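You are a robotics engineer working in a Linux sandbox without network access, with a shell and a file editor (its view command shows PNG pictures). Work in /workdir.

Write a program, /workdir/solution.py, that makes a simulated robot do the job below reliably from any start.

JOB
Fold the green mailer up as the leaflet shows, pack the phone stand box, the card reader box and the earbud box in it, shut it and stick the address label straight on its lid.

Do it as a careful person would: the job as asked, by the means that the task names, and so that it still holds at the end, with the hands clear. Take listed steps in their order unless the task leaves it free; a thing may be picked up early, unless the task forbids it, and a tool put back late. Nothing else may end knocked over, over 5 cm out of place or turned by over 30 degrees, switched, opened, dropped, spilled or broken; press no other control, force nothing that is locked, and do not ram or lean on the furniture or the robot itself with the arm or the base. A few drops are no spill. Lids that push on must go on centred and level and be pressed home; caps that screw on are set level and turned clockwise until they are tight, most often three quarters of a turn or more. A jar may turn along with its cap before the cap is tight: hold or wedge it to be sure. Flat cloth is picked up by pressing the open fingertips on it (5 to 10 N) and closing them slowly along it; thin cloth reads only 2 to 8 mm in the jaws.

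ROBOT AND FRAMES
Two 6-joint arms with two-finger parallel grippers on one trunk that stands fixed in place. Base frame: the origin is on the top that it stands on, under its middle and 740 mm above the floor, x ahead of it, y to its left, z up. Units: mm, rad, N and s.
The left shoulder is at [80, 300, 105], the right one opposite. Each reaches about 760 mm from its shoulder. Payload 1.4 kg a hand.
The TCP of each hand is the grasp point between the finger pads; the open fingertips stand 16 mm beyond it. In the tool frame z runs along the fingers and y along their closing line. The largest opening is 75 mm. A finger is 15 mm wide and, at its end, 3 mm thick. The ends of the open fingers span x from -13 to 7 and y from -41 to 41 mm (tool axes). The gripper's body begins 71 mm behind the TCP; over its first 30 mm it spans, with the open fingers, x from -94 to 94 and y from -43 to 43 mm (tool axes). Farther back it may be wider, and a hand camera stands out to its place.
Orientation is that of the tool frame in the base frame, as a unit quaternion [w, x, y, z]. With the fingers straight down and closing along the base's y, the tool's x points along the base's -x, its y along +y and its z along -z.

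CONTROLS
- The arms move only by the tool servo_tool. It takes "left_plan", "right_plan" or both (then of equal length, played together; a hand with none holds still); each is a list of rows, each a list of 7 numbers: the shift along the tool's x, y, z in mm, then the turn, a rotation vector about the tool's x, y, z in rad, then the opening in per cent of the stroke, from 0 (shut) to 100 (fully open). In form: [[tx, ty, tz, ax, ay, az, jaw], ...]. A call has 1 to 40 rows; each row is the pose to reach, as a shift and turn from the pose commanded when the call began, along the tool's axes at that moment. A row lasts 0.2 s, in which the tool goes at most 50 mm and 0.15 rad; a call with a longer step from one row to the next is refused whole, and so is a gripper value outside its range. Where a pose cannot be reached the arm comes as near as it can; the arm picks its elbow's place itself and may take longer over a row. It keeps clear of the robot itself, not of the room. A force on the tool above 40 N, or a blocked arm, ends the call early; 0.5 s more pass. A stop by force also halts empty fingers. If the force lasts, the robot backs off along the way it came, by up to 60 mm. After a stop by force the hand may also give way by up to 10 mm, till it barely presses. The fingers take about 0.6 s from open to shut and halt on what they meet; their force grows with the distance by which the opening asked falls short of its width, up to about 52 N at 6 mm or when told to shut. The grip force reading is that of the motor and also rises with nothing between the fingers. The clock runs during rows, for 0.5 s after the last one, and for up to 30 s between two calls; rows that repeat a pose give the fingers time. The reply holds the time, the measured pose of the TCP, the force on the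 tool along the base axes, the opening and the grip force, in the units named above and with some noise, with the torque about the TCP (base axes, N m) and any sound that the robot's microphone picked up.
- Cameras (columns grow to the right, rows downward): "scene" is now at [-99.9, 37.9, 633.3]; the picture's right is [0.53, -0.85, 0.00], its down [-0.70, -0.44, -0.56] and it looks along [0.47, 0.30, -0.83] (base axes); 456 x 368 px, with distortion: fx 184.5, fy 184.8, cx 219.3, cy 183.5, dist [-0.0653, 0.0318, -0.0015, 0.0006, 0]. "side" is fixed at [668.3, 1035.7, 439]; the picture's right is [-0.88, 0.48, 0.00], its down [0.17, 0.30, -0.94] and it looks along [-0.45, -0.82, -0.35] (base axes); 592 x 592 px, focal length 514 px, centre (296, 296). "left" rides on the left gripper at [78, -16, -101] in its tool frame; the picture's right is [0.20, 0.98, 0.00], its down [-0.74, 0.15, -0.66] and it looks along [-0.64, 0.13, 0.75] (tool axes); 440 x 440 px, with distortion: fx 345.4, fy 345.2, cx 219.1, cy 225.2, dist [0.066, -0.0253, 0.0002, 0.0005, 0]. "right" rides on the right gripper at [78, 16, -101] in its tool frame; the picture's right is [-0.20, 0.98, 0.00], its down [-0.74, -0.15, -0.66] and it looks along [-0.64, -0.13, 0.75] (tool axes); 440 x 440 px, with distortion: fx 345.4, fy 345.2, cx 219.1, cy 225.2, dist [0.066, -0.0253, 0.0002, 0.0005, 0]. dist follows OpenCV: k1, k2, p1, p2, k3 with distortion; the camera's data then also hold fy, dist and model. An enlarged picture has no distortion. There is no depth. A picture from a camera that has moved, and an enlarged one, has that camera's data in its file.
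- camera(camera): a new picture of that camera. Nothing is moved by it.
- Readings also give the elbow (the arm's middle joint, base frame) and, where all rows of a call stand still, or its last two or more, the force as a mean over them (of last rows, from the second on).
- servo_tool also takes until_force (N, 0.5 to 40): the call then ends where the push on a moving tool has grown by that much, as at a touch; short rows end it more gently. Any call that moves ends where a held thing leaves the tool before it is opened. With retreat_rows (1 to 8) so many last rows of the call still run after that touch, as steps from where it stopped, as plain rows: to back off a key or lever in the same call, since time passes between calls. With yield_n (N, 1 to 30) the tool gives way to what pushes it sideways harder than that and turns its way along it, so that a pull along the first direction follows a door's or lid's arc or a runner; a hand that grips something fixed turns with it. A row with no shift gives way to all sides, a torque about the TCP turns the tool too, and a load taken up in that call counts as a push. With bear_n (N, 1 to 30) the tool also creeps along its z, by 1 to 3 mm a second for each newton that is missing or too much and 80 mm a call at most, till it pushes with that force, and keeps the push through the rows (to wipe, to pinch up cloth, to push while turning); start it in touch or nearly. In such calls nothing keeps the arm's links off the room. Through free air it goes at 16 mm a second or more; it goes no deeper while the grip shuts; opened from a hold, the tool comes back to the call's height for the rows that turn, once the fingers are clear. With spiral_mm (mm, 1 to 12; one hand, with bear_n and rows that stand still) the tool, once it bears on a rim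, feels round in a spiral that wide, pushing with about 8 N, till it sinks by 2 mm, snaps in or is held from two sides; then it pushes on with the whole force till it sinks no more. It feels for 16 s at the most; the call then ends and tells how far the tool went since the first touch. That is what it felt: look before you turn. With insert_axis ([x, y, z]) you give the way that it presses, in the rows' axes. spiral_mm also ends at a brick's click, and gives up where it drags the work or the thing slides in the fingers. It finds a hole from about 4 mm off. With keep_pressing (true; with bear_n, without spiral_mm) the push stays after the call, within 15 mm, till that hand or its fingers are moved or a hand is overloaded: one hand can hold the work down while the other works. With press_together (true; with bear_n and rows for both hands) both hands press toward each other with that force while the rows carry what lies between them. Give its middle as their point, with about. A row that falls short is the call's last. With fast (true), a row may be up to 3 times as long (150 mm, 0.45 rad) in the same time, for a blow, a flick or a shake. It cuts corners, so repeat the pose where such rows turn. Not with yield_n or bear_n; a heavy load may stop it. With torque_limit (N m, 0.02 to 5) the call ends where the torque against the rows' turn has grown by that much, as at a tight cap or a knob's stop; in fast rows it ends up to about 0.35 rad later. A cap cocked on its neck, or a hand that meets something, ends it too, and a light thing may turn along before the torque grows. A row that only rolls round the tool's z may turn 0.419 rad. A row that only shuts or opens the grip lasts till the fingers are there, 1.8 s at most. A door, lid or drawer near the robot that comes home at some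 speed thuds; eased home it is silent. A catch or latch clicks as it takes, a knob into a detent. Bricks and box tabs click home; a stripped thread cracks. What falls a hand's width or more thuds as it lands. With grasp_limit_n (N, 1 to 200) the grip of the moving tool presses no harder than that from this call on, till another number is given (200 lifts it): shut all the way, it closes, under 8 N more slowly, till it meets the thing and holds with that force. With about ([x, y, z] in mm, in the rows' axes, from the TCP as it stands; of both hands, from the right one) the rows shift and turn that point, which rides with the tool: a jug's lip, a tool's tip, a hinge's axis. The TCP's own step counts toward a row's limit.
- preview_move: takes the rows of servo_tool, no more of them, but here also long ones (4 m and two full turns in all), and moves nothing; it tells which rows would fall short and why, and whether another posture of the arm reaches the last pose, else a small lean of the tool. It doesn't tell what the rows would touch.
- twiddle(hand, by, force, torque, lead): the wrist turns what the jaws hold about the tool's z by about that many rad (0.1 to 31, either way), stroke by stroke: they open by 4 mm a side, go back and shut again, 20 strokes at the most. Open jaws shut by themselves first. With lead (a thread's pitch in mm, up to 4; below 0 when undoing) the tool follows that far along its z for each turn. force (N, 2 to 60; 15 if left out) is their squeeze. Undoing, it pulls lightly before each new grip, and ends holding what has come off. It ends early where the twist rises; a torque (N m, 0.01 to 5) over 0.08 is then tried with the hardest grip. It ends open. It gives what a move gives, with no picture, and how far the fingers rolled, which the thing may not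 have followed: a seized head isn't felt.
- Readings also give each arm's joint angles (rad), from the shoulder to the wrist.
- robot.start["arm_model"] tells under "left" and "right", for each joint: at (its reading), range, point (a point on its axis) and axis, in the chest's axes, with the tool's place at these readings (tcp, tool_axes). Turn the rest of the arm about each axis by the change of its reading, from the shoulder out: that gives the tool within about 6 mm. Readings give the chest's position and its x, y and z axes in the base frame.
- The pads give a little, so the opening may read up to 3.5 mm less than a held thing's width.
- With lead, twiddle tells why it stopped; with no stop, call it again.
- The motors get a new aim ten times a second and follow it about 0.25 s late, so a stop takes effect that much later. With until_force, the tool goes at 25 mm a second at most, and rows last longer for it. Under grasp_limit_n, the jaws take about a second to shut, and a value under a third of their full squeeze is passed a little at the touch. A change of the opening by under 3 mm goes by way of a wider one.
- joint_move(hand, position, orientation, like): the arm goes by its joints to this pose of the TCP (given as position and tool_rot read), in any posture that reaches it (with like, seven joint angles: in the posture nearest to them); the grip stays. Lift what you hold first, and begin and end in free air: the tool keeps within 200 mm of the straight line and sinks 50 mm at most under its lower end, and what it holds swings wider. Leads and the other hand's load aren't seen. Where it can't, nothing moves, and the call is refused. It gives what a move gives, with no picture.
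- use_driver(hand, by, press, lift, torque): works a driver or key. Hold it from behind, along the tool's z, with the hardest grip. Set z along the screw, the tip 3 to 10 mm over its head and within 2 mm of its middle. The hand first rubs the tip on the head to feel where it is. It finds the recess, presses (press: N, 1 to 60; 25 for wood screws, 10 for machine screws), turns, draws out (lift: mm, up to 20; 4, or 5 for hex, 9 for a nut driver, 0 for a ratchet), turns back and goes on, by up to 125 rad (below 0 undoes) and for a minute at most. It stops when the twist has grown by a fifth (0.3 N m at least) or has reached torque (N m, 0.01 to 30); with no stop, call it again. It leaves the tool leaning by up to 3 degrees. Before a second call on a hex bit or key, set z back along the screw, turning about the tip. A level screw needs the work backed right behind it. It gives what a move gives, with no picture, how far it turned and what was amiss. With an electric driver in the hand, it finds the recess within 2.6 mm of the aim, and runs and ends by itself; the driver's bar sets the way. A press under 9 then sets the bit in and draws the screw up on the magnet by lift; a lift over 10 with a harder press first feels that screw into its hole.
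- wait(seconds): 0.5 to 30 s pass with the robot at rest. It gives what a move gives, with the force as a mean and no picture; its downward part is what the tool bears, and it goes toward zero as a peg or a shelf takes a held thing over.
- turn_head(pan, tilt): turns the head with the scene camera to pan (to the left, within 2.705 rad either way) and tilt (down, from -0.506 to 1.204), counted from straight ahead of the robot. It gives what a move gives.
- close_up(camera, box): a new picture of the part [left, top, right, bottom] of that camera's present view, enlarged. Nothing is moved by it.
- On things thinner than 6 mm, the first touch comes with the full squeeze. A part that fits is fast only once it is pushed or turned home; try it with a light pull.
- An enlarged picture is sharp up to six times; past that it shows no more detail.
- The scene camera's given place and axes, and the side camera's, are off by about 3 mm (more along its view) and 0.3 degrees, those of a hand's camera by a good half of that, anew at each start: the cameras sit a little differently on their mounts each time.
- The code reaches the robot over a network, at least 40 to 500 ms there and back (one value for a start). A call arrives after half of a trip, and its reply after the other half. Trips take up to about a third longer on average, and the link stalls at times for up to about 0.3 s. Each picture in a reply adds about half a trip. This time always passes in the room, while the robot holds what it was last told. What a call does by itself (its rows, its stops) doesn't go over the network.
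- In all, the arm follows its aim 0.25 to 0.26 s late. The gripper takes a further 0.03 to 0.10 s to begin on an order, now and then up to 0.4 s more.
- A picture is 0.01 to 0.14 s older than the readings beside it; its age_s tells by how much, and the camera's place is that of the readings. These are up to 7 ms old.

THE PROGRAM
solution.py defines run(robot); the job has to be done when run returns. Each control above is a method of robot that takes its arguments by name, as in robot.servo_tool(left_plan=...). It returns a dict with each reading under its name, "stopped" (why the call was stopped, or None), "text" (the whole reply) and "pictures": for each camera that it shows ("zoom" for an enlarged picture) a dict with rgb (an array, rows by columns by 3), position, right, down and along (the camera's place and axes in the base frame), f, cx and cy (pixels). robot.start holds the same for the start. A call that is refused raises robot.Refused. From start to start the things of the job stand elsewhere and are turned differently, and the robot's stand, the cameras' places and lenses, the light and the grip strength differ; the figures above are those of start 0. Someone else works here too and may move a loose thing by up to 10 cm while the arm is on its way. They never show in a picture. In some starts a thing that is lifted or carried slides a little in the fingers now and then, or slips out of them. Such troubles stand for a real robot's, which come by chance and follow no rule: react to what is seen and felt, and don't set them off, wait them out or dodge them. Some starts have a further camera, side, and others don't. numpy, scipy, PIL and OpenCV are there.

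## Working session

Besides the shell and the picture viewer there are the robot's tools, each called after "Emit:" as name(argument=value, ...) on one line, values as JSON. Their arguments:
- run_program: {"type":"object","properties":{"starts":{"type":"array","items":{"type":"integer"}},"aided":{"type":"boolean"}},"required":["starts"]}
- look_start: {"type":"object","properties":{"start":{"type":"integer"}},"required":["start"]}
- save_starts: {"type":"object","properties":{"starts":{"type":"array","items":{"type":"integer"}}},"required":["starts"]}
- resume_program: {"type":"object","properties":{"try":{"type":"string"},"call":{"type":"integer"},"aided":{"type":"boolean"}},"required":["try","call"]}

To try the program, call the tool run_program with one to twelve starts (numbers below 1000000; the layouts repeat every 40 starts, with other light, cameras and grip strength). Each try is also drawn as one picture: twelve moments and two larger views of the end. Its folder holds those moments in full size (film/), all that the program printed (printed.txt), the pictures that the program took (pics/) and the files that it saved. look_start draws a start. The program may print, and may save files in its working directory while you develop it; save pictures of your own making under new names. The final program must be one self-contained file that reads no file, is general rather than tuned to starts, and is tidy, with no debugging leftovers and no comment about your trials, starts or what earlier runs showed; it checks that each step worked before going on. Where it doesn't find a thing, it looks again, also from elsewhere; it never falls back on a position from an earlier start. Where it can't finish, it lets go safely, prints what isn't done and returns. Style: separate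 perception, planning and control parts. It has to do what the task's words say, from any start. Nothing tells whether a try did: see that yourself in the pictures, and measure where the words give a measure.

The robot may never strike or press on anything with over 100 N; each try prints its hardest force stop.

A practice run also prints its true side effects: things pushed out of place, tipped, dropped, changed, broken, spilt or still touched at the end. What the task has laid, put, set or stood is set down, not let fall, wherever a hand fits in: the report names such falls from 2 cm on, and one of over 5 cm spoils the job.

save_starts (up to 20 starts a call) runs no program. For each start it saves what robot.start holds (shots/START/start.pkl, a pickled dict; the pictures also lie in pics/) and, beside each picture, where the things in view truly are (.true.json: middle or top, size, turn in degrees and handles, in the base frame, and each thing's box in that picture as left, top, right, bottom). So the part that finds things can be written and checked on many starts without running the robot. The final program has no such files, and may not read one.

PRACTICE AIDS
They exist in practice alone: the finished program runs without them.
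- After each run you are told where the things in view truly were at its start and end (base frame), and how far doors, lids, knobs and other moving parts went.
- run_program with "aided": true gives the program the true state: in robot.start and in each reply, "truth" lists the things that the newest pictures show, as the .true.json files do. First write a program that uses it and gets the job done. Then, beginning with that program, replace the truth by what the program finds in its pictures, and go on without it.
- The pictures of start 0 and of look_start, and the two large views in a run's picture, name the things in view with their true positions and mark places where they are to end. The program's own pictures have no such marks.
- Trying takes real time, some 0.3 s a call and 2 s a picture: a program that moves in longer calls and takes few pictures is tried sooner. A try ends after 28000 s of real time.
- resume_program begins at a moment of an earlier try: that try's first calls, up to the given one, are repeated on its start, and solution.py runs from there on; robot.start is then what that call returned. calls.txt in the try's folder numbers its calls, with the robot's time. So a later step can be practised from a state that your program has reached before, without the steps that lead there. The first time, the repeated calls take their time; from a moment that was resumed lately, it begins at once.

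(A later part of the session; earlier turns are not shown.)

```bash
cd /workdir; cat dev/p6_work.py
```

```text
# ----------------------------------------------------------------------------
# Control, part 2: carrying out plans
# ----------------------------------------------------------------------------

SQUEEZE = 13
PALM = (7, 0, -71)


class Hands:
    """Takes the hands through free air and along the stations of a plan."""

    def __init__(self, arms, eyes):
        self.arms, self.eyes = arms, eyes
        self.room = Room({hand: arms[hand].kin for hand in HANDS}, np.eye(4), {})
        self.angles = {}
        self.rng = np.random.default_rng(0)
        self.holder = self.carrier = self.holding = None
        self.failures = 0  # of the step at hand

    def refresh(self):
        self.room.place, self.room.things, self.angles = self.eyes.place, self.eyes.solids(), self.eyes.angles

    def expect(self, *args, **more):
        self.eyes.expect(*args, **more)
        self.refresh()

    def glance(self, hand):
        """Lines a hand up with the mailer by its own camera, and by the head's if that shows too little."""
        was = self.room.place
        if not self.eyes.track(self.eyes.hand_view(hand)) or self.eyes.belief.met.sum() < 45:
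            self.eyes.track(self.eyes.head_view(apply(was, (-50, 0, 40)), 230))
        self.refresh()
        distance, turn = gap(was, self.room.place)
        if distance + 150 * turn > 25:
            raise Trouble("the mailer has moved")

    def balls(self, hand):
        arm = self.arms[hand]
        return coarse(arm_balls(arm.kin, arm.true_q, arm.opening))

    def check(self, why):
        if why:
            raise Trouble(why)

    def way(self, hand, start, goal, openings, solids, balls, load=None):
        """Rows that lead through free air from some true joint angles to others, or None."""
        kin = self.arms[hand].kin
        way = route(kin, start, goal, openings, solids, balls, self.rng, self.room.caution, load)
        return way and [(stop - kin.departure(stop - kin.errors[:6]), np.zeros(6), jaw if load is None else 0) for stop, jaw in way]

    def travel(self, *orders):
        """Takes the first of some orders for which the ways are free; each is a list of hand, true joint angles and opening."""
        solids = self.room.solids(self.angles)
        for legs in orders:
            now, ways = {hand: (self.arms[hand].true_q, self.arms[hand].opening) for hand in HANDS}, []
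            for hand, q, opening in legs:
                balls = coarse(arm_balls(self.arms[other(hand)].kin, *now[other(hand)]))
                ways.append({hand: self.way(hand, now[hand][0], q, (now[hand][1], opening), solids, [balls])})
                now[hand] = q, opening
                if not ways[-1][hand]:
                    break
            else:
                for way in ways:
                    self.pass_along(way, grasp_limit_n=200)
                return
        raise Trouble("there is no free way for the hands")

    def pass_along(self, way, **options):
        """Runs a way through free air, and sees that the hand ends where it leads."""
        self.check(self.arms.play(way, **options))
        for hand, rows in way.items():
            if self.arms[hand].regain():
                self.check(self.arms.play({hand: rows[-1:] * 2}))

    def leg(self, hand, station):
        return hand, self.arms[hand].kin.solve(self.room.place @ station.pose)[0], station.opening

    def legs_aside(self, hand, balls):
        """The leg that takes a hand clear of some balls, if it is not."""
        arm = self.arms[hand]
        if ball_clearance(arm_balls(arm.kin, arm.true_q[None], arm.opening), balls)[0] > 25:
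            return []
        q = np.column_stack([*grid(np.linspace(-1.6, 0.6, 12), (-0.2, 0.1, 0.4), (0.9, 1.3), (0.6, 1.1), [np.pi / 2], [0.0])])
        centres = arm_balls(arm.kin, q, arm.opening)
        free = np.minimum(clearance(centres, self.room.solids(self.angles)) + 15, robot_clearance(arm.kin, centres, [*balls, self.balls(other(hand))]))
        return [(hand, q[np.argmin(np.abs(q - arm.true_q) @ [3, 1, 1, 1, 1, 1] - free)], arm.jaw)]

    def make_way(self, hand, balls):
        self.travel(self.legs_aside(hand, balls))

    def passage(self, leg):
        """The balls that an arm passes through on the straight way to a leg's end, with room to spare."""
        arm = self.arms[leg[0]]
        return coarse(arm_balls(arm.kin, np.linspace(arm.true_q, leg[1], 6), arm.opening)) + [0, 0, 0, 15]

    def prepare(self, plan, force=PRESS):
        """Brings the hands to the start of a plan, the holder pressing."""
        work, idle = self.leg(plan.hand, plan.stations[0]), other(plan.hand)
        if plan.holder:
            hold = self.leg(idle, plan.holder[-1])
            self.travel(self.legs_aside(plan.hand, [self.passage(hold)]) + [hold, work], self.legs_aside(idle, [self.passage(work)]) + [work, hold])
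            self.glance(idle)
            self.hold(idle, plan.holder, force)
        else:
            moving = [card_balls(s.place, s.angles) for s in plan.stations if s.place is not None]
            self.travel(self.legs_aside(idle, [self.passage(work), self.room.sweep(plan.hand, plan.stations), *moving]) + [work])

    def goal(self, station, force=NO_FORCE, opening=None):
        return Goal(self.room.place_at(station) @ station.pose, station.opening if opening is None else opening, force, station.spot)

    def hold(self, hand, stations, force=PRESS):
        """Presses the mailer down, or takes it by an ear."""
        if stations[-2].tag == "astride":
            self.take_hold(hand, stations[-2], stations[-3], "ear")
            self.carrier, force = None, 0.0
        else:
            self.press(hand, self.room.place @ stations[-2].pose, force)
        self.holder, self.holding = hand, force
        self.trace(hand, stations[0], 0, 0)

    def let_go(self):
        hand, self.holder = self.holder, None
        if hand and self.arms[hand].opening > 0.8:
            self.arms.move({hand: [Goal(), Goal(opening=30), Goal(self.arms[hand].aim @ shift(-45 * EZ))]}, step=15)
        elif hand:
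            self.arms.move({hand: [Goal(force=-EZ * self.holding / 3), Goal(shift(14 * EZ) @ self.arms[hand].aim)]}, step=15)

    def take_hold(self, hand, astride, grip, what):
        """Goes astride a panel and shuts the fingers on it."""
        self.follow(hand, [astride])
        self.carrier = hand
        self.step(hand, [self.goal(grip, opening=8), self.goal(grip, opening=0)], step=2, hold=3, grasp_limit_n=200)
        self.trace(hand, grip, 0, 0)
        if not 0.8 < self.arms[hand].opening < 8:
            raise Trouble(f"the {what} was not gripped")

    def come_free(self):
        """After trouble: lets go of the mailer where it is and draws the hands back along their fingers."""
        self.let_go()
        hand, self.carrier = self.carrier, None
        if hand:
            self.arms.move({hand: [Goal(opening=45)]}, hold=3, grasp_limit_n=200)
        for hand in HANDS:
            arm = self.arms[hand]
            if arm.tip[2] < 75:
                self.arms.move({hand: [Goal(shift(-60 * arm.aim[:3, 2]) @ arm.aim)]}, step=12)

    def try_step(self, hand, goals, **options):
        """Moves the working hand; the holding hand leans against its push. Returns None, or why the move ended early."""
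        paths = {hand: goals}
        if self.holder:
            paths[self.holder] = [Goal(force=-EZ * self.holding - 0.5 * goal.force * [1, 1, 0]) for goal in goals]
        return self.arms.move(paths, **options)

    def step(self, hand, goals, **options):
        self.check(self.try_step(hand, goals, **options))

    def follow(self, hand, stations, most=18.0):
        """Goes along stations, pushing as hard as it takes where they say so. Returns that force and what it lacks, mm."""
        arm, effort, lag = self.arms[hand], 0.0, 0.0
        for station in stations:
            if station.push is None:
                effort = 0.0
                self.step(hand, [self.goal(station)], step=12 if station.touch and station.tag != "near" else 25)
                if station.tag == "near":
                    self.glance(hand)
                    self.step(hand, [self.goal(station)])
                    self.arms.settle([hand])
                self.trace(hand, station, effort, 0)
                continue
            push, effort = self.room.place[:3, :3] @ station.push, max(effort, 3.0 * bool(station.grip and station.push[2] > 0.2))
            for _ in range(4 if station is stations[-1] else 2):
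                goal = self.goal(station, effort * push)
                self.step(hand, [goal], step=10)
                lag = (apply(goal.pose, station.spot) - apply(arm.pose, station.spot)) @ push
                self.trace(hand, station, effort, lag)
                if abs(lag) > 1:
                    effort = np.clip(effort + 0.9 * lag / max(push @ arm.softness(station.spot) @ push, 0.8), 0, most)
                if abs(lag) < (1.5 if station is stations[-1] else 6):
                    break
        return effort, lag

    def trace(self, hand, station, effort, lag):
        pass

    def press(self, hand, T, force, spot=(1, 0, TIP)):
        """Sets the tool down at about a pose and presses there. Gives the pose at the height that it was found."""
        self.step(hand, [Goal(shift(4 * EZ) @ T), Goal(shift(-5 * EZ) @ T)], step=4, hold=1)
        height = (apply(self.arms[hand].pose, spot) - apply(T, spot))[2]
        self.trace(hand, Station(T[None], 0, {}, spot=spot, tag="feel"), force, height)
        T = shift(height * EZ) @ T
        self.step(hand, [Goal(T, force=-force * t * EZ, spot=spot) for t in (0.6, 1)])
        return T

    def transfer(self, plan, name):
        """Carries a box from where the hand's camera finds it. Gives the pose in which it was set down."""
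        hand, arm = plan.hand, self.arms[plan.hand]
        above, take, lifted, over, near, put, off = plan.stations
        place = self.room.place
        self.prepare(plan)
        source, box = self.find_again(hand, name) @ place, self.room.things[name]
        held, solids = inv(source @ take.pose), self.room.solids(self.angles)
        del solids[name]
        ends = arm.kin.solve(np.array([source @ lifted.pose, place @ over.pose]))[0]
        way = self.way(hand, *ends, [box.size[1]] * 2, solids, [self.balls(other(hand))], apply(held, box.corners))
        if not way:
            raise Trouble(f"there is no free way for the {name}")
        self.step(hand, [Goal(shift(22 * EZ) @ source @ take.pose)])
        self.arms.settle([hand], tolerance=2)
        self.step(hand, [Goal(source @ take.pose)], step=12)
        self.step(hand, [Goal(opening=0)], hold=2, grasp_limit_n=35)
        if abs(arm.opening - box.size[1]) > 5:
            self.step(hand, [Goal(opening=take.opening), Goal(source @ above.pose)], grasp_limit_n=200)
            raise Trouble(f"the {name} was missed")
        self.step(hand, [Goal(source @ lifted.pose)])
        if self.arms.play({hand: way}) and abs(arm.opening - box.size[1]) > 5:
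            raise Trouble(f"the {name} slipped from the hand")
        self.arms.move({hand: [Goal(place @ over.pose), Goal(place @ near.pose)]}, step=20)
        self.arms.settle([hand])
        self.arms.move({hand: [Goal(place @ put.pose)]}, step=10)
        self.step(hand, [Goal(opening=put.opening)], hold=1, grasp_limit_n=200)
        self.step(hand, [Goal(place @ off.pose)], step=15)
        return place @ put.pose @ held @ box.pose

    def find_again(self, hand, name):
        """Finds a box with a hand's camera. Gives how it lies moved from where it was thought to be."""
        was = flat_pose(*self.eyes.belief[name])
        found = self.eyes.find_box(self.eyes.hand_view(hand), name)
        self.refresh()
        now = flat_pose(*self.eyes.belief[name])
        if not found or np.dot(gap(was, now), (1, 60)) > 30:
            raise Trouble(f"the {name} is not where it was")
        return now @ inv(was)

    def drag(self, plan, name):
        """Draws a box along with the fingertips on its top."""
        hand, (_, down, *along, off) = plan.hand, plan.stations
        self.prepare(plan)
        start = shift(apply(self.find_again(hand, name), self.room.things[name].middle) - self.room.things[name].middle) @ self.room.place
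        self.step(hand, [Goal(shift(12 * EZ) @ start @ down.pose)])
        self.arms.settle([hand], tolerance=2)
        start = self.press(hand, start @ down.pose, 7) @ inv(down.pose)
        pull = 3 * unit((start @ along[-1].pose - start @ down.pose)[:3, 3])
        self.step(hand, [Goal(start @ each.pose, force=pull - 7 * EZ) for each in along], step=12, hold=1)
        self.trace(hand, along[-1], 0, 0)
        self.step(hand, [Goal(start @ along[-1].pose), Goal(start @ off.pose)], step=12)
        self.eyes.belief.put(name, [*off.things[name].pose[:2, 3], yaw_of(off.things[name].pose)], [12, 12, 0.3])

    def shove(self, plan):
        """Pushes the feeder along."""
        hand, (_, *pushes, off) = plan.hand, plan.stations
        self.prepare(plan)
        self.arms.settle([hand], tolerance=2)
        self.follow(hand, pushes, 28)
        self.step(hand, [self.goal(pushes[-1]), self.goal(off)], step=10)
        self.eyes.belief.put("label", [*off.things["label"].pose[:2, 3], yaw_of(off.things["label"].pose)], [10, 10, 0.15])

    def take_wall(self, plan):
        """Grips the front wall, which stands it upright."""
        hand, (above, astride, grip) = plan.hand, plan.stations[:3]
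        self.prepare(Plan(0, hand, plan.stations))
        self.glance(hand)
        self.take_hold(hand, astride, grip, "front wall")

    def free_wall(self, plan, grip, off, above):
        self.step(plan.hand, [self.goal(grip, opening=8), self.goal(off)], step=2)
        self.step(plan.hand, [self.goal(above)])
        self.carrier = None

    def carry(self, hand, stations):
        self.step(hand, [self.goal(s, opening=0) for s in stations], step=14, turn=0.06, holding=True)
        self.trace(hand, stations[-1], 0, 0)

    def slide(self, plan):
        """Moves the mailer by its front wall."""
        self.take_wall(plan)
        self.carry(plan.hand, plan.stations[3:-2])
        self.arms.settle([plan.hand], tolerance=2)
        self.free_wall(plan, *plan.stations[-3:])
        self.expect({"front": min(self.angles["front"] + 9, 90)}, 7, plan.stations[-1].place, slip=4)

    def bend_front(self, plan, seconds):
        """Folds the front wall far over in the fingers and holds it so, that it may stay upright."""
        self.take_wall(plan)
        over, hand = plan.stations[3:-2], plan.hand
        self.carry(hand, over[:-1])
        self.arms.settle([hand], tries=2)
        self.arms.wait(seconds)
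        self.trace(hand, over[-2], 0, 0)
        self.carry(hand, over[-2::-1] + over[-1:])
        self.free_wall(plan, *plan.stations[-3:])
        self.expect({"front": 90, "front ear+": -18, "front ear-": -18}, 8, slip=4)

    def crease_back(self, plan, seconds):
        """Lifts the floor by the front wall while the other hand pins the back wall to the table."""
        hand, place = plan.hand, self.room.place
        self.take_wall(plan)
        self.room.place, self.angles = place, plan.stations[2].angles
        self.travel([self.leg(other(hand), plan.holder[-1])])
        self.hold(other(hand), plan.holder)
        up, down = ([s for s in plan.stations if s.tag == tag] for tag in ("up", "down"))
        self.carry(hand, up)
        self.arms.wait(seconds)
        self.trace(hand, up[-1], 0, 0)
        self.carry(hand, down[:1])
        self.let_go()
        self.room.place, self.angles = down[0].place, down[0].angles
        self.make_way(other(hand), [self.room.sweep(hand, down), *[card_balls(s.place, s.angles) for s in down]])
        self.room.place = place
        self.carry(hand, down[1:])
        self.free_wall(plan, *plan.stations[-3:])
        self.expect({"back": down[0].angles["back"]}, 10, slip=6)

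    def pinch(self, plan, name, wanted):
        """Pinches a flap up, again and again till it should rest at the angle wanted."""
        hand, arm = plan.hand, self.arms[plan.hand]
        self.prepare(plan)
        _, near, _, down, *lift = plan.stations
        self.follow(hand, [near])
        first, length = -1 if lift[-1].pose[2, 1] > 0 else 1, FLAPS[name][0]
        axis, most = self.room.place[:3, :3] @ PANELS[name].axis, np.degrees(gap(down.pose, lift[-1].pose)[1])
        nudge = (0, 3, 5, -2)[self.failures % 4] * outward(name)
        T, corners = self.room.place @ shift(nudge) @ down.pose, tip_corners(down.opening, first)
        inner = corners[apply(T, corners)[:, 2] < apply(T, corners)[:, 2].min() + 1].mean(0)
        middle = inner * [1, 0, 1]
        seated = self.press(hand, turn_about(apply(T, inner), -axis * CARD / down.opening) @ T, PRESS, middle)
        seated = turn_about(apply(seated, middle), axis * (rotvec(arm.pose[:3, :3] @ seated[:3, :3].T) @ axis)) @ seated
        rest, held = self.angles.get(name, 0) + self.angles.get("top" + name[-1], 0), True
        pivot = by_crease = apply(seated, inner)

        def rolled(angle, width, opening=None, share=1.0, press=PRESS):
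            """The hand rolled about the inner fingertip, which bears that share more of the push than the outer one."""
            spot = inner + first * (width - down.opening) / 2 * EY
            T = turn_about(pivot, axis * np.radians(angle)) @ seated
            return Goal(shift(pivot - apply(T, spot)) @ T, opening, -press * EZ, middle + (spot - middle) * share)

        def holds(goals, squeeze, **options):
            why = self.arms.move({hand: goals}, turn=0.1, grasp_limit_n=squeeze, **options)
            if why: print("   ", why[:90])
            self.trace(hand, down, 0, np.degrees(rotvec(arm.pose[:3, :3] @ seated[:3, :3].T) @ axis))
            return not why and arm.opening > (42 if rest < 10 else 8)

        for _ in range(4):
            reach, flat, roll = length * np.cos(np.radians(rest)), rest < 10, 3
            held = holds([rolled(3 * t, reach + 3, 0, t) for t in [0, 0, 0, *np.linspace(0, 1, 28 if flat else 6)]], 7)
            if held and flat:
                held = holds([rolled(a, arm.opening, share=t) for a, t in ((1.5, 0.5), (0, 0), (-1, -0.3))], 7, hold=3)
                pivot = pivot * EZ + apply(arm.pose, inner + first * (arm.opening + 2 - down.opening) / 2 * EY) * [1, 1, 0]
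                held = held and holds([rolled(a, arm.opening + 2, share=t) for a, t in ((-1, -0.3), (-1, -0.3), (0, 0.3), (1, 1))], SQUEEZE)
            if held:
                roll = most
                held = holds([rolled(a, arm.opening + 2) for a in np.linspace(4, most, 13)], SQUEEZE if flat else 11, hold=6)
            if held:
                rest = max(rest, rest_after(most - 10 + np.degrees(np.arccos(min((arm.opening + 5.5) / length, 1)))))
            self.arms.move({hand: [rolled(roll, FULL, FULL, press=PRESS / 2), rolled(3, FULL, press=0)]}, step=6, turn=0.1, grasp_limit_n=200)
            if not held or rest >= wanted:
                break
            pivot = by_crease - 2 * self.room.place[:3, :3] @ outward(name)
            self.step(hand, [Goal(shift(5 * EZ) @ arm.aim), Goal(shift(5 * EZ) @ rolled(3, FULL).pose), rolled(0, FULL, share=0, press=0)])
        self.step(hand, [Goal(shift(-65 * arm.aim[:3, 2]) @ arm.aim)], step=12)
        self.expect({name: rest}, 8 if held else 30, slip=4)

    def fold(self, plan, seconds, name, rest):
        """Pushes a panel along a plan, holds it there for a while, and eases it back to where it rests."""
        self.prepare(plan)
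        effort, lag = self.follow(plan.hand, plan.stations[1:])
        if seconds:
            self.arms.wait(seconds)
        self.trace(plan.hand, plan.stations[-1], effort, lag)
        pushes = [s for s in plan.stations if s.push is not None][::-1]
        last = next((s for s in pushes if s.angles[name] < rest - 5), pushes[-1])
        back = pushes[1:pushes.index(last) + 1]
        R = self.room.place[:3, :3]
        goals = [self.goal(s, R @ s.push * effort * 0.7 * max(0, s.angles[name] - rest) / (pushes[0].angles[name] - rest)) for s in back]
        self.step(plan.hand, goals + [Goal(shift(-8 * R @ last.push) @ self.room.place @ last.pose)], step=14)
        self.let_go()
        self.expect({name: rest}, 10, slip=4)

    def bend_tuck(self, plan):
        """Creases the tuck flap in the fingers."""
        hand, (above, astride, grip, *bending, loose, off) = plan.hand, plan.stations
        self.prepare(plan, 15)
        self.glance(hand)
        self.take_hold(hand, astride, grip, "tuck flap")
        self.carry(hand, bending[:4])
        self.carry(hand, bending[4:])
        self.step(hand, [self.goal(loose)], hold=1)
        self.step(hand, [self.goal(off)])
        self.carrier = None
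        self.let_go()
        self.expect({name: off.angles.get(name, 0) for name in ("lid", "tuck")}, 8, slip=4)

    def tuck_in(self, plan, seconds):
        """Shuts the lid with the tuck flap inside the front wall, and holds it shut for a while."""
        hand, (near, *led, shut, off) = plan.hand, plan.stations
        self.prepare(plan)
        self.follow(hand, [near])
        for station in led:
            force = -EZ * np.interp(station.angles["lid"], (0, 12, 42, 71), (2, 5, 4, 1))
            self.step(hand, [self.goal(station, force)], step=8, turn=0.08)
            self.trace(hand, station, 0, 0)
        self.step(hand, [self.goal(shut), self.goal(shut, -4 * EZ)], step=6, hold=2)
        self.arms.wait(seconds)
        self.trace(hand, shut, 0, 0)
        self.step(hand, [self.goal(shut), self.goal(off)], step=8)
        self.expect(SHUT, 5, slip=6)

    def take_label(self, plan):
        """Peels the label off the feeder. Tells whether it came."""
        hand, arm, source = plan.hand, self.arms[plan.hand], self.room.place @ label_source(self.room)
        self.prepare(Plan(0, hand, plan.stations))
        self.eyes.fit(self.eyes.hand_view(hand), "label")
        self.refresh()
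        for station in plan.stations[:5]:
            station.pose = label_source(self.room) @ inv(source) @ self.room.place @ station.pose
        above, under, take, peeling, peeled = plan.stations[:5]
        self.step(hand, [self.goal(above)])
        self.arms.settle([hand])
        self.step(hand, [self.goal(under)], step=10)
        self.arms.settle([hand])
        self.step(hand, [self.goal(take, opening=16), self.goal(take)], step=3, hold=3, grasp_limit_n=200)
        self.trace(hand, take, 0, 0)
        self.step(hand, [self.goal(peeling)], step=3, hold=2)
        self.trace(hand, peeling, 0, 0)
        if apply(arm.aim, (0, 0, TIP))[2] - arm.tip[2] > 10:
            self.step(hand, [self.goal(take), self.goal(under), self.goal(above)], step=5)
            return False
        self.step(hand, [self.goal(peeled)], step=8)
        self.trace(hand, peeled, 0, 0)
        return True

    def lay_label(self, plan):
        """Lays the label on the lid, and draws the finger from under it while the other hand holds it down."""
        hand, arm, (over, *laying, loose, drawn, off) = plan.hand, self.arms[plan.hand], plan.stations[5:]
        leg = self.leg(hand, over)
        load = apply(inv(plan.stations[2].pose) @ label_source(self.room), [(x, y, z) for x, y in rectangle(110, 102) for z in (0, -50)])
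        self.make_way(other(hand), [self.room.sweep(hand, [over, *laying]), self.passage(leg) + [0, 0, 0, 50]])
        way = self.way(hand, arm.true_q, leg[1], (0, 0), self.room.solids(self.angles), [self.balls(other(hand))], load)
        if not way:
            raise Trouble("there is no free way for the label")
        self.check(self.arms.play({hand: way}))
        self.step(hand, [self.goal(laying[0])])
        self.arms.settle([hand])
        self.trace(hand, over, 0, 0)
        for station in laying[1:]:
            self.step(hand, [self.goal(station)], step=5)
            self.trace(hand, station, 0, 0)
        self.travel([self.leg(other(hand), plan.holder[-1])])
        self.hold(other(hand), plan.holder, 10)
        for station in (loose, drawn, off):
            self.step(hand, [self.goal(station)], step=5)
            self.trace(hand, station, 0, 0)
        self.let_go()

    def seat_tabs(self, hand, T):
        """Presses a rolled wall down with the palm. The fingers hold it shut as lightly as they can, since their friction stalls it."""
        arm, clicks = self.arms[hand], self.arms.clicks

        def clicked(effort, opening, squeeze=200, hold=7):
            self.try_step(hand, [Goal(T, opening, -effort * EZ, PALM)], step=3, hold=hold, grasp_limit_n=squeeze)
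            self.trace(hand, Station((inv(self.room.place) @ T)[None], 0, {}, tag="squeeze"), effort, squeeze)
            return self.arms.clicks > clicks

        for force, squeeze in ((28, 5), (31, 4), (31, 6), (33, 5)):
            effort = 14.0
            if clicked(effort, 17, hold=1):
                return True
            for count in range(8):
                if clicked(effort, 0, squeeze):
                    return True
                if count == 1:
                    self.let_go()
                elif arm.force[2] > force - 2 and count > 1:
                    break
                effort += np.clip(1.5 * (force - arm.force[2]), 4, 12)
            if clicked(effort + 3, 0, squeeze - 1, 25) or clicked(effort + 3, 20):
                return True
        return False

    def roll(self, plan, tag):
        """Rolls an inner wall over and down. Tells whether its tabs clicked."""
        hand, (*rolling, squeeze, loose, off) = plan.hand, plan.stations
        self.prepare(plan)
        self.follow(hand, rolling[:3], 5)
        if not self.holding:
            down = plan.holder[0]
            self.holding = down.press
            self.check(self.arms.move({self.holder: [self.goal(down, -share * down.press * EZ, 0) for share in (0.5, 1)]}, step=5, turn=0.06, hold=2))
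            self.trace(self.holder, down, 0, 0)
        self.follow(hand, rolling[3:], 12)
        self.step(hand, [self.goal(squeeze), Goal(opening=0)], step=4, hold=3, grasp_limit_n=14)
        self.trace(hand, squeeze, 0, 0)
        locked = self.seat_tabs(hand, shift(-12 * EZ) @ self.goal(squeeze).pose)
        self.step(hand, [Goal(opening=loose.opening), self.goal(loose)], hold=1, grasp_limit_n=200)
        self.step(hand, [self.goal(off)])
        self.let_go()
        shape = side_at(self.angles, tag, *((90, 180) if locked else (75, 100)))
        self.expect({name: angle for name, angle in shape.items() if name[-1] == tag and "wing" not in name}, 2 if locked else 12, slip=6)
        self.expect({name: max(self.angles[name], 84 if locked else 70) for name in ("front", "back")}, 4 if locked else 10)
        return locked
```

```bash
cd /workdir; cat dev/p5_moves.py | head -420
```

```text
# ----------------------------------------------------------------------------
# Planning, part 3: the folds as stations in the mailer's frame
# ----------------------------------------------------------------------------

SIDES = {"+": 1, "-": -1}
OVERFOLD = 151.0
PRESS = 25.0  # N with which the card is held on the table
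BITE = 17.0  # how far from a free edge a panel is pushed
# Flaps that are first lifted by a pinch: their length, and the places along the crease where an edge can be had.
FLAPS = {"front": (65.0, (-75, -50, -25, 25, 50, 75)), "inner+": (65.5, (0,)), "inner-": (65.5, (0,))}


def opposite(tag):
    return "-" if tag == "+" else "+"


def rest_after(angle):
    """Where a crease comes to rest after it has been bent to an angle for a moment."""
    return 5 + max(angle - 17, 0) / 1.8


def outward(name):
    """The way from a flat panel's crease to its free edge."""
    return np.cross(EZ, PANELS[name].axis)


def bearing_of(v):
    return np.degrees(np.arctan2(v[1], v[0]))


def face(name, angles, flat):
    """Where a flat place on a panel's outer face lies at these angles, and the way into the card there."""
    T = panel_poses(np.eye(4), angles)[name]
    return apply(T, (flat[0], flat[1], 0)), T[:3, 2]


def moved(poses, by):
    """The poses shifted by a vector, or each by its own."""
    poses = poses.copy()
    poses[:, :3, 3] += by
    return poses


def wall_at(angles, wall, angle):
    """The angles with a wall folded. Far over, the floor's corners bend its ears back."""
    back = -np.interp(angle, (118, 128, 149, 158), (0, 22, 45, 71))
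    return {**angles, wall: angle, **{f"{wall} ear{tag}": min(back, angles.get(f"{wall} ear{tag}", 0)) for tag in SIDES}}


def side_at(angles, tag, outer, roll):
    """The angles with an outer wall raised and its inner wall rolled over by so much in all, which draws the other walls upright."""
    ears = {ear: max(angles.get(ear, 0), outer) for ear in ("front ear" + tag, "back ear" + tag)}
    inner, walls = np.interp(roll, (0, 45, 165, 179, 180), (0, 38, 125, 120, 99)), {"front": 90, "back": 90} if roll > 95 else {}
    return {**angles, **ears, **walls, "outer" + tag: outer, "top" + tag: roll - inner, "inner" + tag: inner}


def poke(name, angles, flat, short=0.0, axes_=ANY_AXES, by_edge=False, **more):
    """A station at which the shut fingertips push on a panel's outer face, or stand short of it.

    By a free edge, fingers that would not get under the panel push on that edge with their flank."""
    point, push = face(name, angles, flat)
    poses, fits = touching(axes_, point, push), axes_[:, :, 2] @ push > (-0.5 if push[2] > 0.4 else -0.2)
    if by_edge:
        edge, tip = face(name, angles, flat + BITE * outward(name)[:2])[0], tip_corners(0, 0)
        along, hinge = unit(edge - point), unit(np.cross(edge - point, push))
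        flank = tip + (np.vstack([finger_points(0, side)[1] for side in (1, -1)]) - tip) * np.clip(edge[2] - 4, 6, BITE) / 21
        ahead = np.einsum("nij,ni->nj", axes_, np.cross(axes_[:, :, 2], hinge))
        low, high = (corners[(ahead @ corners.T).argmax(1)] for corners in (tip, flank))
        ridge = np.einsum("nij,nj->ni", axes_, low - high)
        slope = np.degrees(np.arctan2(-ridge @ push, -ridge @ along))
        on_edge = poses_at(axes_, edge, high)
        on_edge[:, :3, 3] += np.outer((point - on_edge[:, :3] @ [1, 0, TIP - 8, 1]) @ hinge, hinge)
        poses = np.where((slope > 0)[:, None, None], on_edge, poses)
        fits = (slope < 80) & (slope > -130) & (np.abs(axes_[:, :, 2] @ hinge) < 0.8)
        more.setdefault("grip", (name,))
        push = unit(push - along * max(push[2] - 0.3, 0) * 1.6)
    away = unit(push * [1, 1, 0]) if push[2] > 0 and by_edge else push
    return Station(moved(poses, -short * away), 0.0, angles, touch=(name,), push=None if short else push,
                   spot=(1, 0, TIP), bias=np.where(fits, 0.0, np.inf), **more)


def pinch(name, angles, along, most):
    """Lifts a flat flap: one fingertip presses the card down by the crease, the other takes the edge round."""
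    panel, u, length = PANELS[name], outward(name), FLAPS[name][0]
    opening, inner = length + 9.5, panel.pivot * [1, 1, 0] + along * panel.axis - 4.5 * u
    lean, flip = grid(np.radians(np.arange(-24, 25, 8)), (1, -1))
    upright = np.array([rot(u * a) @ axes(-EZ, y=u * f) for a, f in zip(lean, flip)])
    flaps = (name, panel.parent, "outer+", "outer-")

    def at(roll, height, width, **more):
        turned = rot(panel.axis * np.radians(roll)) @ upright
        spots = np.c_[np.where(lean * flip > 0, -4, 6) * (lean != 0) + (lean == 0), -flip * width / 2, np.full(len(flip), TIP)]
        shape = {**angles, name: max(angles.get(name, 0), roll + 3)}
        return Station(poses_at(turned, inner + height * EZ, spots), width, shape, touch=("table", *flaps), grip=(name,), **more)

    return [at(0, 60, opening, bias=12 * lean ** 2 + (55 - most) / 4, tag="above"), at(0, 14, opening, keep=True, tag="near"),
            at(-6, 8, opening, keep=True), at(0, CARD, opening, keep=True, tag="down", press=PRESS)] + \
        [at(roll, CARD, length + 4, keep=True, tag="lift", press=PRESS) for roll in np.linspace(0, most, 6)[1:]]


def by_wall(angles, states):
    """Takes the front wall between the fingers and leads the mailer through some states, each a tag, a place and angles."""
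    along, lean, flip = grid(np.arange(-75, 76, 25), np.radians(np.arange(-48, 49, 12)), (1, -1))
    turned = np.array([rot(EX * a) @ axes(-EZ, y=EX * f) for a, f in zip(lean, flip)])
    poses = poses_at(turned, np.c_[np.full(len(lean), HALF_X), along, np.full(len(lean), 28)], (0, 0, TIP))
    held = Station(poses, CARD, {**angles, "front": 90}, grip=("front", "front ear+", "front ear-"))

    def astride(shape, **more):
        wide = np.clip(24 + 66 * np.cos(np.radians(shape["front"])), 30, FULL)
        at = moved(poses, (wide / 2 - 9 - 6 * (shape["front"] > 75)) * EX - 6 * (shape["front"] < 60) * EZ)
        return held.like(at, opening=wide, angles=shape, tag="astride", **more), held.like(moved(at, 55 * EZ), opening=wide, angles=shape, tag="above", **more)

    stations = [*astride(angles)[::-1], held.like(poses, tag="grip")]
    stations[0].keep, stations[0].bias = False, 3 * lean ** 2 + np.abs(along) / 100
    for tag, place, shape in states:
        T = turn_about(PANELS["front"].pivot, PANELS["front"].axis * np.radians(shape["front"] - 90))
        stations.append(held.like(T @ poses, place=place, angles=shape, tag=tag, touch=("table",)))
    return stations + list(astride({**shape, "front": 90 if states[0][0] == "over" else max(angles["front"], 45)}, place=place))


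def slide_by_wall(angles, path):
    return by_wall(angles, [("slide", place, {**angles, "front": 90}) for place in path])


def bend_front(angles, place, most):
    states = [("over", place, wall_at(angles, "front", a)) for a in np.linspace(90, most, 5)[1:]]
    return by_wall(angles, states + [("upright", place, {**angles, "front": 90, "front ear+": -18, "front ear-": -18})])


def crease_back(angles, place, most):
    """Tips the floor up round the back crease, and sets it down again with the back wall at the angle it has kept."""
    def tipped(tag, angle, back):
        T = place @ turn_about(PANELS["back"].pivot, -PANELS["back"].axis * np.radians(angle))
        return tag, T, {**angles, "back": back, "front": 90 - min(angle / 4, 12)}

    rest = rest_after(most)
    return by_wall(angles, [tipped("up", a, a) for a in np.linspace(0, most, 7)[1:]] + [tipped("down", a, rest) for a in np.linspace(rest, 0, 4)])


def curl_side(angles, tag):
    """Pushes a lifted inner wall over till it takes the outer wall up with it; nearer its crease if that has gone soft."""
    name, s = "inner" + tag, SIDES[tag]
    first = angles.get("outer" + tag, 0), angles.get("top" + tag, 0) + angles.get(name, 0)
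    stations = drawn_back(poke(name, angles, (0, s * (240 - BITE)), short=12, by_edge=True, grip=(), tag="near"), 40)
    for outer, roll, y in ((0, 0, 240 - BITE), (2, 36, 240 - BITE), (6, 50, 221), (15, 55, 214), (37, 44, 210), (60, 38, 208), (80, 35, 208)):
        shape = side_at(angles, tag, max(outer, first[0]), max(roll, first[1]))
        y -= np.interp(first[1], (30, 55), (0, 22)) * (y < 215)
        stations.append(poke(name, shape, (0, s * y), by_edge=y > 215))
    return stations


def drawn_back(station, by):
    """A station and, before it, the same tool poses drawn back along the fingers."""
    first = station.like(moved(station.poses, -by * station.poses[:, :3, 2]), bias=station.bias, keep=False, tag="above")
    return [first, station.like(station.poses, tag=station.tag)]


def fold_back(angles, along, reach):
    """Folds the creased back wall far over by pushing on the lid just beyond its crease; the lid leads a little."""
    contact, first, name = (-reach, along), angles["back"], "lid" if reach > 128 else "back"
    stations = drawn_back(poke(name, angles, contact, short=8, tag="near"), 50)
    for a in np.linspace(first, OVERFOLD, 2 + int((OVERFOLD - first) / 12)):
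        lead = min(0.22 * min(a - first, 9 + 0.46 * a), 2.1 * (OVERFOLD - a))
        stations.append(poke(name, {**wall_at(angles, "back", a), "lid": lead * (name == "lid")}, contact))
    return stations


def fold_ear(angles, name, goal=138.0):
    """Pushes an ear round, low down, where the push hardly bends its wall; past square it also draws the ear from the wall."""
    flat, first = (78 * (1 if "front" in name else -1), 147 * SIDES[name[-1]]), angles.get(name, 0)
    stations = [poke(name, angles, flat, short=16, tag="near")]
    for a in np.linspace(first, goal, 2 + int((goal - first) / 22)):
        stations.append(poke(name, {**angles, name: a}, flat))
        pull = panel_poses(np.eye(4), stations[-1].angles)[name][:3, :3] @ [np.sign(flat[0]) * -0.6, SIDES[name[-1]], 0]
        stations[-1].poses = moved(stations[-1].poses, np.interp(a, (70, 130), (0, 5)) * pull)
    return stations


def fold_wing(angles, name, goal):
    """Pushes a wing round; the lid gives a little to the push."""
    flat, first = (-180, 134 * SIDES[name[-1]]), angles.get(name, 0)
    stations = [poke(name, angles, flat, short=16, tag="near"), poke(name, angles, flat)]
    for a in np.linspace(first, goal, 2 + int((goal - first) / 22))[1:]:
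        stations.append(poke(name, {**angles, name: a, "lid": angles.get("lid", 0) + 7 * np.cos(np.radians(a))}, flat))
    return stations


def bend_tuck(angles, s, most):
    """Takes the tuck flap by one side and bends it."""
    lean, flip = grid(np.radians(np.arange(-40, 41, 10)), (1, -1))
    grips = poses_at(np.array([rot(EZ * a) @ axes(-s * EY, y=EZ * f) for a, f in zip(lean, flip)]), np.array([-277, s * 69, CARD / 2]), (1, 0, TIP))
    first, rest = angles.get("tuck", 0), rest_after(most)

    def at(tuck, opening=CARD, out=0, **more):
        shape = {**angles, "tuck": tuck}
        return Station(panel_poses(np.eye(4), shape)["tuck"] @ moved(grips, s * out * EY), opening, shape, grip=("tuck", "lid"), keep=True, **more)

    stations = [at(first, 44, 50, tag="above", bias=2 * lean ** 2), at(first, 44, tag="astride"), at(first, tag="grip")]
    stations[0].keep = False
    stations += [at(a, tag="bend") for a in (*np.linspace(first, most, 5)[1:], (most + rest) / 2, rest)]
    return stations + [at(rest, 26, tag="astride"), at(rest, 26, 44, tag="above")]


def tuck_in(angles, side):
    """One fingertip bends the tuck flap in. The other comes to bear on the lid, and takes it down once the flap is in the box."""
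    lean, y = grid(np.radians(np.arange(-48, 49, 8)), (-40, -20, 0, 20, 40))
    first = angles.get("lid", 0), angles.get("tuck", 0)

    def at(lid, tuck, slope=None, opening=None, short=0.0, by="tuck", **more):
        shape = {**angles, "lid": lid, "tuck": tuck}
        (point, push), (rear, down) = face("tuck", shape, (-287, 0)), face("lid", shape, (-210, 0))
        across = unit(point - rear) if slope is None else rot(EY * np.radians(slope)) @ EX
        opening = np.linalg.norm(point - rear) if opening is None else opening
        turned = np.array([rot(across * a) @ axes(np.cross(EY, across), y=side * across) for a in lean])
        finger, point, push = (side, point, push) if by == "tuck" else (-side, rear, down)
        poses = moved(touching(turned, point - short * push, push, opening, finger), np.outer(y, EY))
        return Station(poses, opening, shape, touch=("tuck", "lid"), grip=("tuck", "lid") if tuck > 80 else (),
                       spot=tip_corners(opening, finger).mean(0), keep=True, **more)

    stations = [at(*first, -10, 74, short=18, bias=3 * lean ** 2 + np.abs(y) / 40, tag="near")]
    stations[0].keep = False
    stations += [at(max(lid, first[0]), max(tuck, first[1]), -10, opening, tag="bend") for lid, tuck, opening in (
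        (*first, 74), (5, 72, 72), (12, 88, 66), (20, 104, 56))]
    stations += [at(max(lid, first[0]), tuck, tag="bend") for lid, tuck in ((28, 116), (42, 119), (54, 121), (63, 121), (71, 121))]
    stations += [at(73, 108, 22, 58, by="lid", tag="free"), at(76, 103, 6, 70, by="lid", tag="free"), at(83, 97, 4, 70, by="lid", tag="free")]
    return stations + [at(90, 90, 4, 70, by="lid", tag="shut"), at(90, 90, 4, 70, short=45, by="lid", tag="off")]


LABEL_BEND = (0, 15.3, 0)  # the label's overhang bends about this line along its x


def carry_label(angles, source, targets):
    """Takes the label by a corner of its overhang, peels it off and lays it at one of some poses, all in the mailer's frame.

    The fingers lie in the plane of the overhang, bent up. The far edge droops and sticks first, so they come down in an arc round that."""
    bearing, flip, up, lay, target = grid(np.arange(-100, 101, 10), (90, -90), np.radians((0, 12, 24, 36, 48, 60, 70, 78)), np.radians((12, 24, 36)), np.arange(len(targets)))
    grips, targets = poses_at(tool_axes(bearing - 90, 0, flip), np.array([34, 35, 0]), (1, 0, TIP)), np.array(targets)[target]
    taken, laid = (T @ np.array([turn_about(LABEL_BEND, EX * a) for a in turns]) @ grips for T, turns in ((source, up), (targets, lay)))
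    under = moved(taken, np.outer(np.sin(up), 4 * source[:3, 1] - 19.7 * EZ) + EZ)
    length, back = LABEL_BEND[1] + LABEL.size[1] / 2, -laid[:, :3, 2]
    bias = (bearing / 70) ** 2 + (up - 0.35) ** 2 + 2 * lay + target * 0.1

    def lowered(height):
        return moved(laid, (height + 1) * EZ - (length - np.sqrt(length ** 2 - np.clip(height - 10, 0, 45) ** 2)) * targets[:, :3, 1])

    stations = [Station(moved(under, 28 * source[:3, 1] + 5 * EZ), 32.0, angles, bias=bias, tag="above")]
    stations += [Station(poses, opening, angles, grip=("label", "lid"), keep=True, tag=tag) for poses, opening, tag in (
        (under, 32.0, "under"), (taken, 0.0, "take"), (moved(taken, 40 * EZ), 0.0, "peel"), (moved(taken, 90 * EZ), 0.0, "peel"),
        *((lowered(height), 0.0, "lay") for height in (90, 55, 45, 35, 20, 0)),
        (moved(laid, 5 * EZ), 10.0, "open"), (moved(laid, 5 * EZ + 28 * back), 10.0, "off"), (moved(laid, 25 * EZ + 50 * back), 10.0, "off"))]
    stations[5].swing = np.inf
    return stations


def roll_side(angles, tag):
    """One fingertip rolls the inner wall over and down while the other comes to back the outer wall.

    The hand leans along the wall, so that in the end its palm can press the fold down between the fingers."""
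    name, s = "inner" + tag, SIDES[tag]
    lean, x = grid(np.radians((48, 50)), (-24, -30))
    walls = (name, "top" + tag, "outer" + tag, "front ear" + tag, "back ear" + tag)
    first = angles.get("outer" + tag, 0), angles.get("top" + tag, 0) + angles.get(name, 0)

    def at(outer, roll, tilt, short=0.0, **more):
        shape = side_at(angles, tag, outer, roll)
        tilt = np.radians(tilt)
        across = s * np.cos(tilt) * EY - np.sin(tilt) * EZ
        point, push = face(name, shape, (0, s * np.interp(roll, (52, 100, 135), (201, 207, 210))))
        back, back_push = face("outer" + tag, shape, (0, s * 150))
        opening = min(FULL, (back - point) @ back_push / (across @ back_push) + np.interp(roll, (60, 125, 180), (14, 3, 0)))
        turned = np.array([rot(across * s * a) @ axes(np.cross(across, s * EX), y=-s * across) for a in lean])
        corners = finger_points(opening, s)[0]
        poses = touching(turned, point - short * push, push, opening, s)
        return Station(moved(poses, np.outer(x, EX)), opening, shape, touch=walls, grip=walls[:5 if roll > 115 else 0 if short else 1],
                       push=None if short else push, spot=corners.mean(0), **more)

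    start = np.clip(112 - sum(first), 30, 60)
    stations = [at(*first, start, short=16, bias=-lean, tag="near")]
    for share, outer, roll in ((0, *first), (0.3, 78, 24), (0.6, 90, 48), (0.8, 90, 76), (1, 90, 100)):
        stations.append(at(max(outer, first[0]), max(roll, first[1]), start + (26 - start) * share, keep=True))
    stations += [at(90, roll, tilt, keep=True) for roll, tilt in ((118, 20), (135, 14), (150, 8), (165, 3))]
    last = at(90, 179, 0, keep=True, tag="squeeze")
    return stations + [last, last.like(last.poses, opening=32.0, tag="open"), last.like(moved(last.poses, 46 * EZ + 15 * EX), opening=32.0, tag="off")]


def transfer(angles, size, source, targets, rise):
    """Takes a box across its width from one pose to one of some others, over which it comes down by a shift, all in the mailer's frame."""
    turn, lean, target = grid(np.arange(4) if size[0] < 60 else (0, 2), np.radians(np.arange(-45, 46, 9)), np.arange(len(targets)))
    grips = poses_at(np.array([rot(EZ * t * np.pi / 2) @ rot(EY * a) @ axes(-EZ, y=EY) for t, a in zip(turn, lean)]),
                     np.outer(4 + 6 * np.abs(lean), EZ), (1, 0, TIP))
    taken, put = source @ grips, np.array(targets)[target] @ grips
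    wide, snug = min(size[1] + 22, FULL), size[1] + 9
    return [Station(moved(taken, 45 * EZ), wide, angles, bias=5 * lean ** 2 + target * 0.02, tag="above")] + [
        Station(poses, opening, angles, touch=("table",), grip=("pile",), keep=True, tag=tag) for poses, opening, tag in (
            (taken, wide, "take"), (moved(taken, 40 * EZ), size[1], "lifted"), (moved(put, rise), size[1], "over"),
            (moved(put, 14 * EZ), size[1], "near"), (put, snug, "put"), (moved(put, rise), snug, "off"))]


HOLD_AXES = all_axes((90, 77, 64, 51, 40))[::2]


def drag(room, angles, name, by):
    """Draws a box over the table by a shift, with the shut fingertips on its top."""
    box, back = room.things[name], inv(room.place)
    poses = touching(HOLD_AXES, apply(back @ box.pose, box.size[2] * EZ), -EZ)
    first = Station(moved(poses, 25 * EZ), 0.0, angles, touch=(name,), bias=3 * (1 + poses[:, 2, 2]), tag="above")
    ways = np.linspace((0, 0, 0), by, 2 + int(np.linalg.norm(by) / 50))
    return [first] + [first.like(moved(poses, back[:3, :3] @ way), things={name: Box(shift(way) @ box.pose, box.size)}) for way in (*ways, by + 25 * EZ)]


def shove(room, angles, side, path):
    """Pushes the feeder through some places, with both open fingertips on one of its four sides."""
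    tilt, dip, flip = grid(np.radians((-30, -15, 0, 15, 30)), (20, 35, 50, 62, 74, 85), (0, 180))
    turned = np.array([rot(EX * a) for a in tilt]) @ tool_axes(0, dip, flip)
    poses, stations = touching(turned, np.array([-FEEDER[side % 2] / 2, 0, 30]), EX, FULL), []
    for place, short in ((path[0], 20), *((place, 0) for place in path), (path[-1], 20)):
        T = inv(room.place) @ place @ flat_pose(0, 0, side * np.pi / 2)
        stations.append(Station(T @ moved(poses, -short * EX), FULL, angles, touch=("feeder",), push=None if short else T[:3, 0],
                                bias=3 * tilt ** 2 + (dip / 60) ** 2, keep=bool(stations)))
        stations[-1].things = feeder_solids(place)
    return stations


def shove_path(place, side, distance, drift, turn):
    """The places that the feeder passes when pushed on a side: it may drift sideways, and turn by so many rad a mm."""
    count, face = 1 + int(distance / 35), rot(EZ * side * np.pi / 2)
    step = pose(rot(EZ * turn * distance / count), face @ rot(EZ * turn * distance / count / 2) @ [1, drift, 0] * distance / count)
    return [place @ np.linalg.matrix_power(step, i) for i in range(count + 1)]


def hold_down(room, places, during, under="floor"):
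    """Presses a panel down with the shut fingers at one of some places, the first being liked best, during another hand's stations."""
    places = [xy for xy in places if room.inland(apply(room.place, (*xy, 0))) > 8]
    if not places:
        return None
    height = face("lid", during[-1].angles, (-190, 0))[0][2] if under == "lid" else CARD + room.filled
    poses = np.vstack([touching(HOLD_AXES, np.array([x, y, height]), -EZ) for x, y in places])
    bias = 3 * (1 + poses[:, 2, 2]) + np.repeat(np.arange(len(places)), len(HOLD_AXES)) * 0.5
    picked = sorted({0, *np.linspace(len(during) // 2, len(during) - 1, 4).astype(int)})
    stations = []
    for each in (during[i] for i in picked[::-1]):
        T = panel_poses(np.eye(4), each.angles)["back" if under == "back" else "floor"]
        stations.append(Station(T @ poses, 0.0, each.angles, touch=(under, "outer+", "outer-", "table"),
                                bias=0.0 if stations else bias, keep=bool(stations), tag="down", press=PRESS))
        stations[-1].place = each.place
    return stations + [stations[-1].like(moved(poses, 14 * EZ), tag="near")]


def hold_ear(angles, name, during):
    """Takes a back ear from above and presses it on the floor, so that the back wall is upright during another hand's stations."""
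    s, (lean, flip) = SIDES[name[-1]], grid(np.radians(np.arange(-10, 81, 10)), (1, -1))
    grips = poses_at(np.array([rot(-s * EZ * a) @ axes(EX, y=EZ * f) for a, f in zip(lean, flip)]), np.array([-98, s * 136, CARD / 2]), (1, 0, TIP))
    upright = {"back": 91, name: np.clip(angles[name], 75, 100)}

    def at(shape, opening=CARD, out=0, **more):
        poses = panel_poses(np.eye(4), shape)[name] @ moved(grips, -out * grips[:, :3, 2])
        return Station(poses, opening, shape, touch=("back",), grip=(name,), keep=True, **more)

    stations = [at({**each.angles, **upright}, tag="down", press=20) for each in during[::-4]]
    stations[0].keep, stations[0].bias = False, (lean - 0.5) ** 2
    return stations + [at(angles, tag="grip"), at(angles, 30, tag="astride"), at(angles, 30, 45, tag="near")]


def places(*each, sides=(1,)):
    return [flat_pose(x, y * side, np.radians(yaw) * side) for x, y, yaw in each for side in sides]


# Places for the mailer at which the arms' joints allow a move; some come with their mirror images.
BOTH = (1, -1)
FLAT_PLACES = places((355, 20, -20), (345, 35, -25), (320, 20, -20), (355, 80, -20), sides=BOTH) + places((310, 0, 0))
BACK_PLACES = places((365, -80, -20), (345, -110, -25), (335, -60, -80), (320, -80, -90), (365, -90, 0), sides=BOTH)
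EAR_PLACES = places((310, 0, 0), (335, 0, 0)) + places((320, 20, -20), sides=BOTH)
SIDE_PLACES = {tag: places((310, 0, 170), (300, -30, 180), (340, 0, 160), (300, -30, -160), (335, 20, 140), (300, 70, 152), sides=[-s]) for tag, s in SIDES.items()}
WING_PLACES = {tag: places((300, 0, 0), (300, 70, 0), (290, 90, 180), (280, -95, 150), (290, 60, -30), sides=[-s]) for tag, s in SIDES.items()}
PACK_PLACES = places((280, 0, -140), (290, 50, -100), (300, 90, -50), sides=BOTH)
LID_PLACES = places((290, -90, -150), (325, -80, -130), (345, 80, -30), (290, -110, 0), sides=BOTH)
WORK_PLACES = [FLAT_PLACES[0], EAR_PLACES[0], SIDE_PLACES["+"][0], SIDE_PLACES["-"][0]]
ANY_PLACES = places(*itertools.product((250, 300, 350), (-100, -35, 35, 100), range(0, 360, 30)))


class Plan:
    """Which hand works along which stations, and where the other holds the mailer."""

    def __init__(self, cost, hand, stations, holder=None):
        self.cost, self.hand, self.stations, self.holder = cost, hand, stations, holder


def other(hand):
    return HANDS[1 - HANDS.index(hand)]


def side_of(room, hand):
    """On which side of the mailer a hand works when the arms do not cross."""
    return np.sign(room.kins[hand].side * room.place[1, 1])


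def plan_move(room, variants, holds=None):
    """The best of some variants of a move, each a list of stations, with either hand; None if there is none.

    holds(stations) gives the stations of the hand that keeps the mailer still meanwhile."""
    found = []
    for hand in HANDS:
        for stations in variants(side_of(room, hand)):
            cost = room.chain(hand, stations)
            if np.isfinite(cost):
                found.append(Plan(cost, hand, stations))
    best = None
    for plan in sorted(found, key=lambda p: p.cost)[:5]:
        if best is not None and plan.cost > best.cost - 0.5:
            break
        if holds is not None:
            plan.holder = holds(plan.stations, side_of(room, plan.hand))
            plan.cost += 0.5 * room.chain(other(plan.hand), plan.holder, [room.sweep(plan.hand, plan.stations)]) if plan.holder else np.inf
        if plan.cost < (np.inf if best is None else best.cost):
            best = plan
    return best
```

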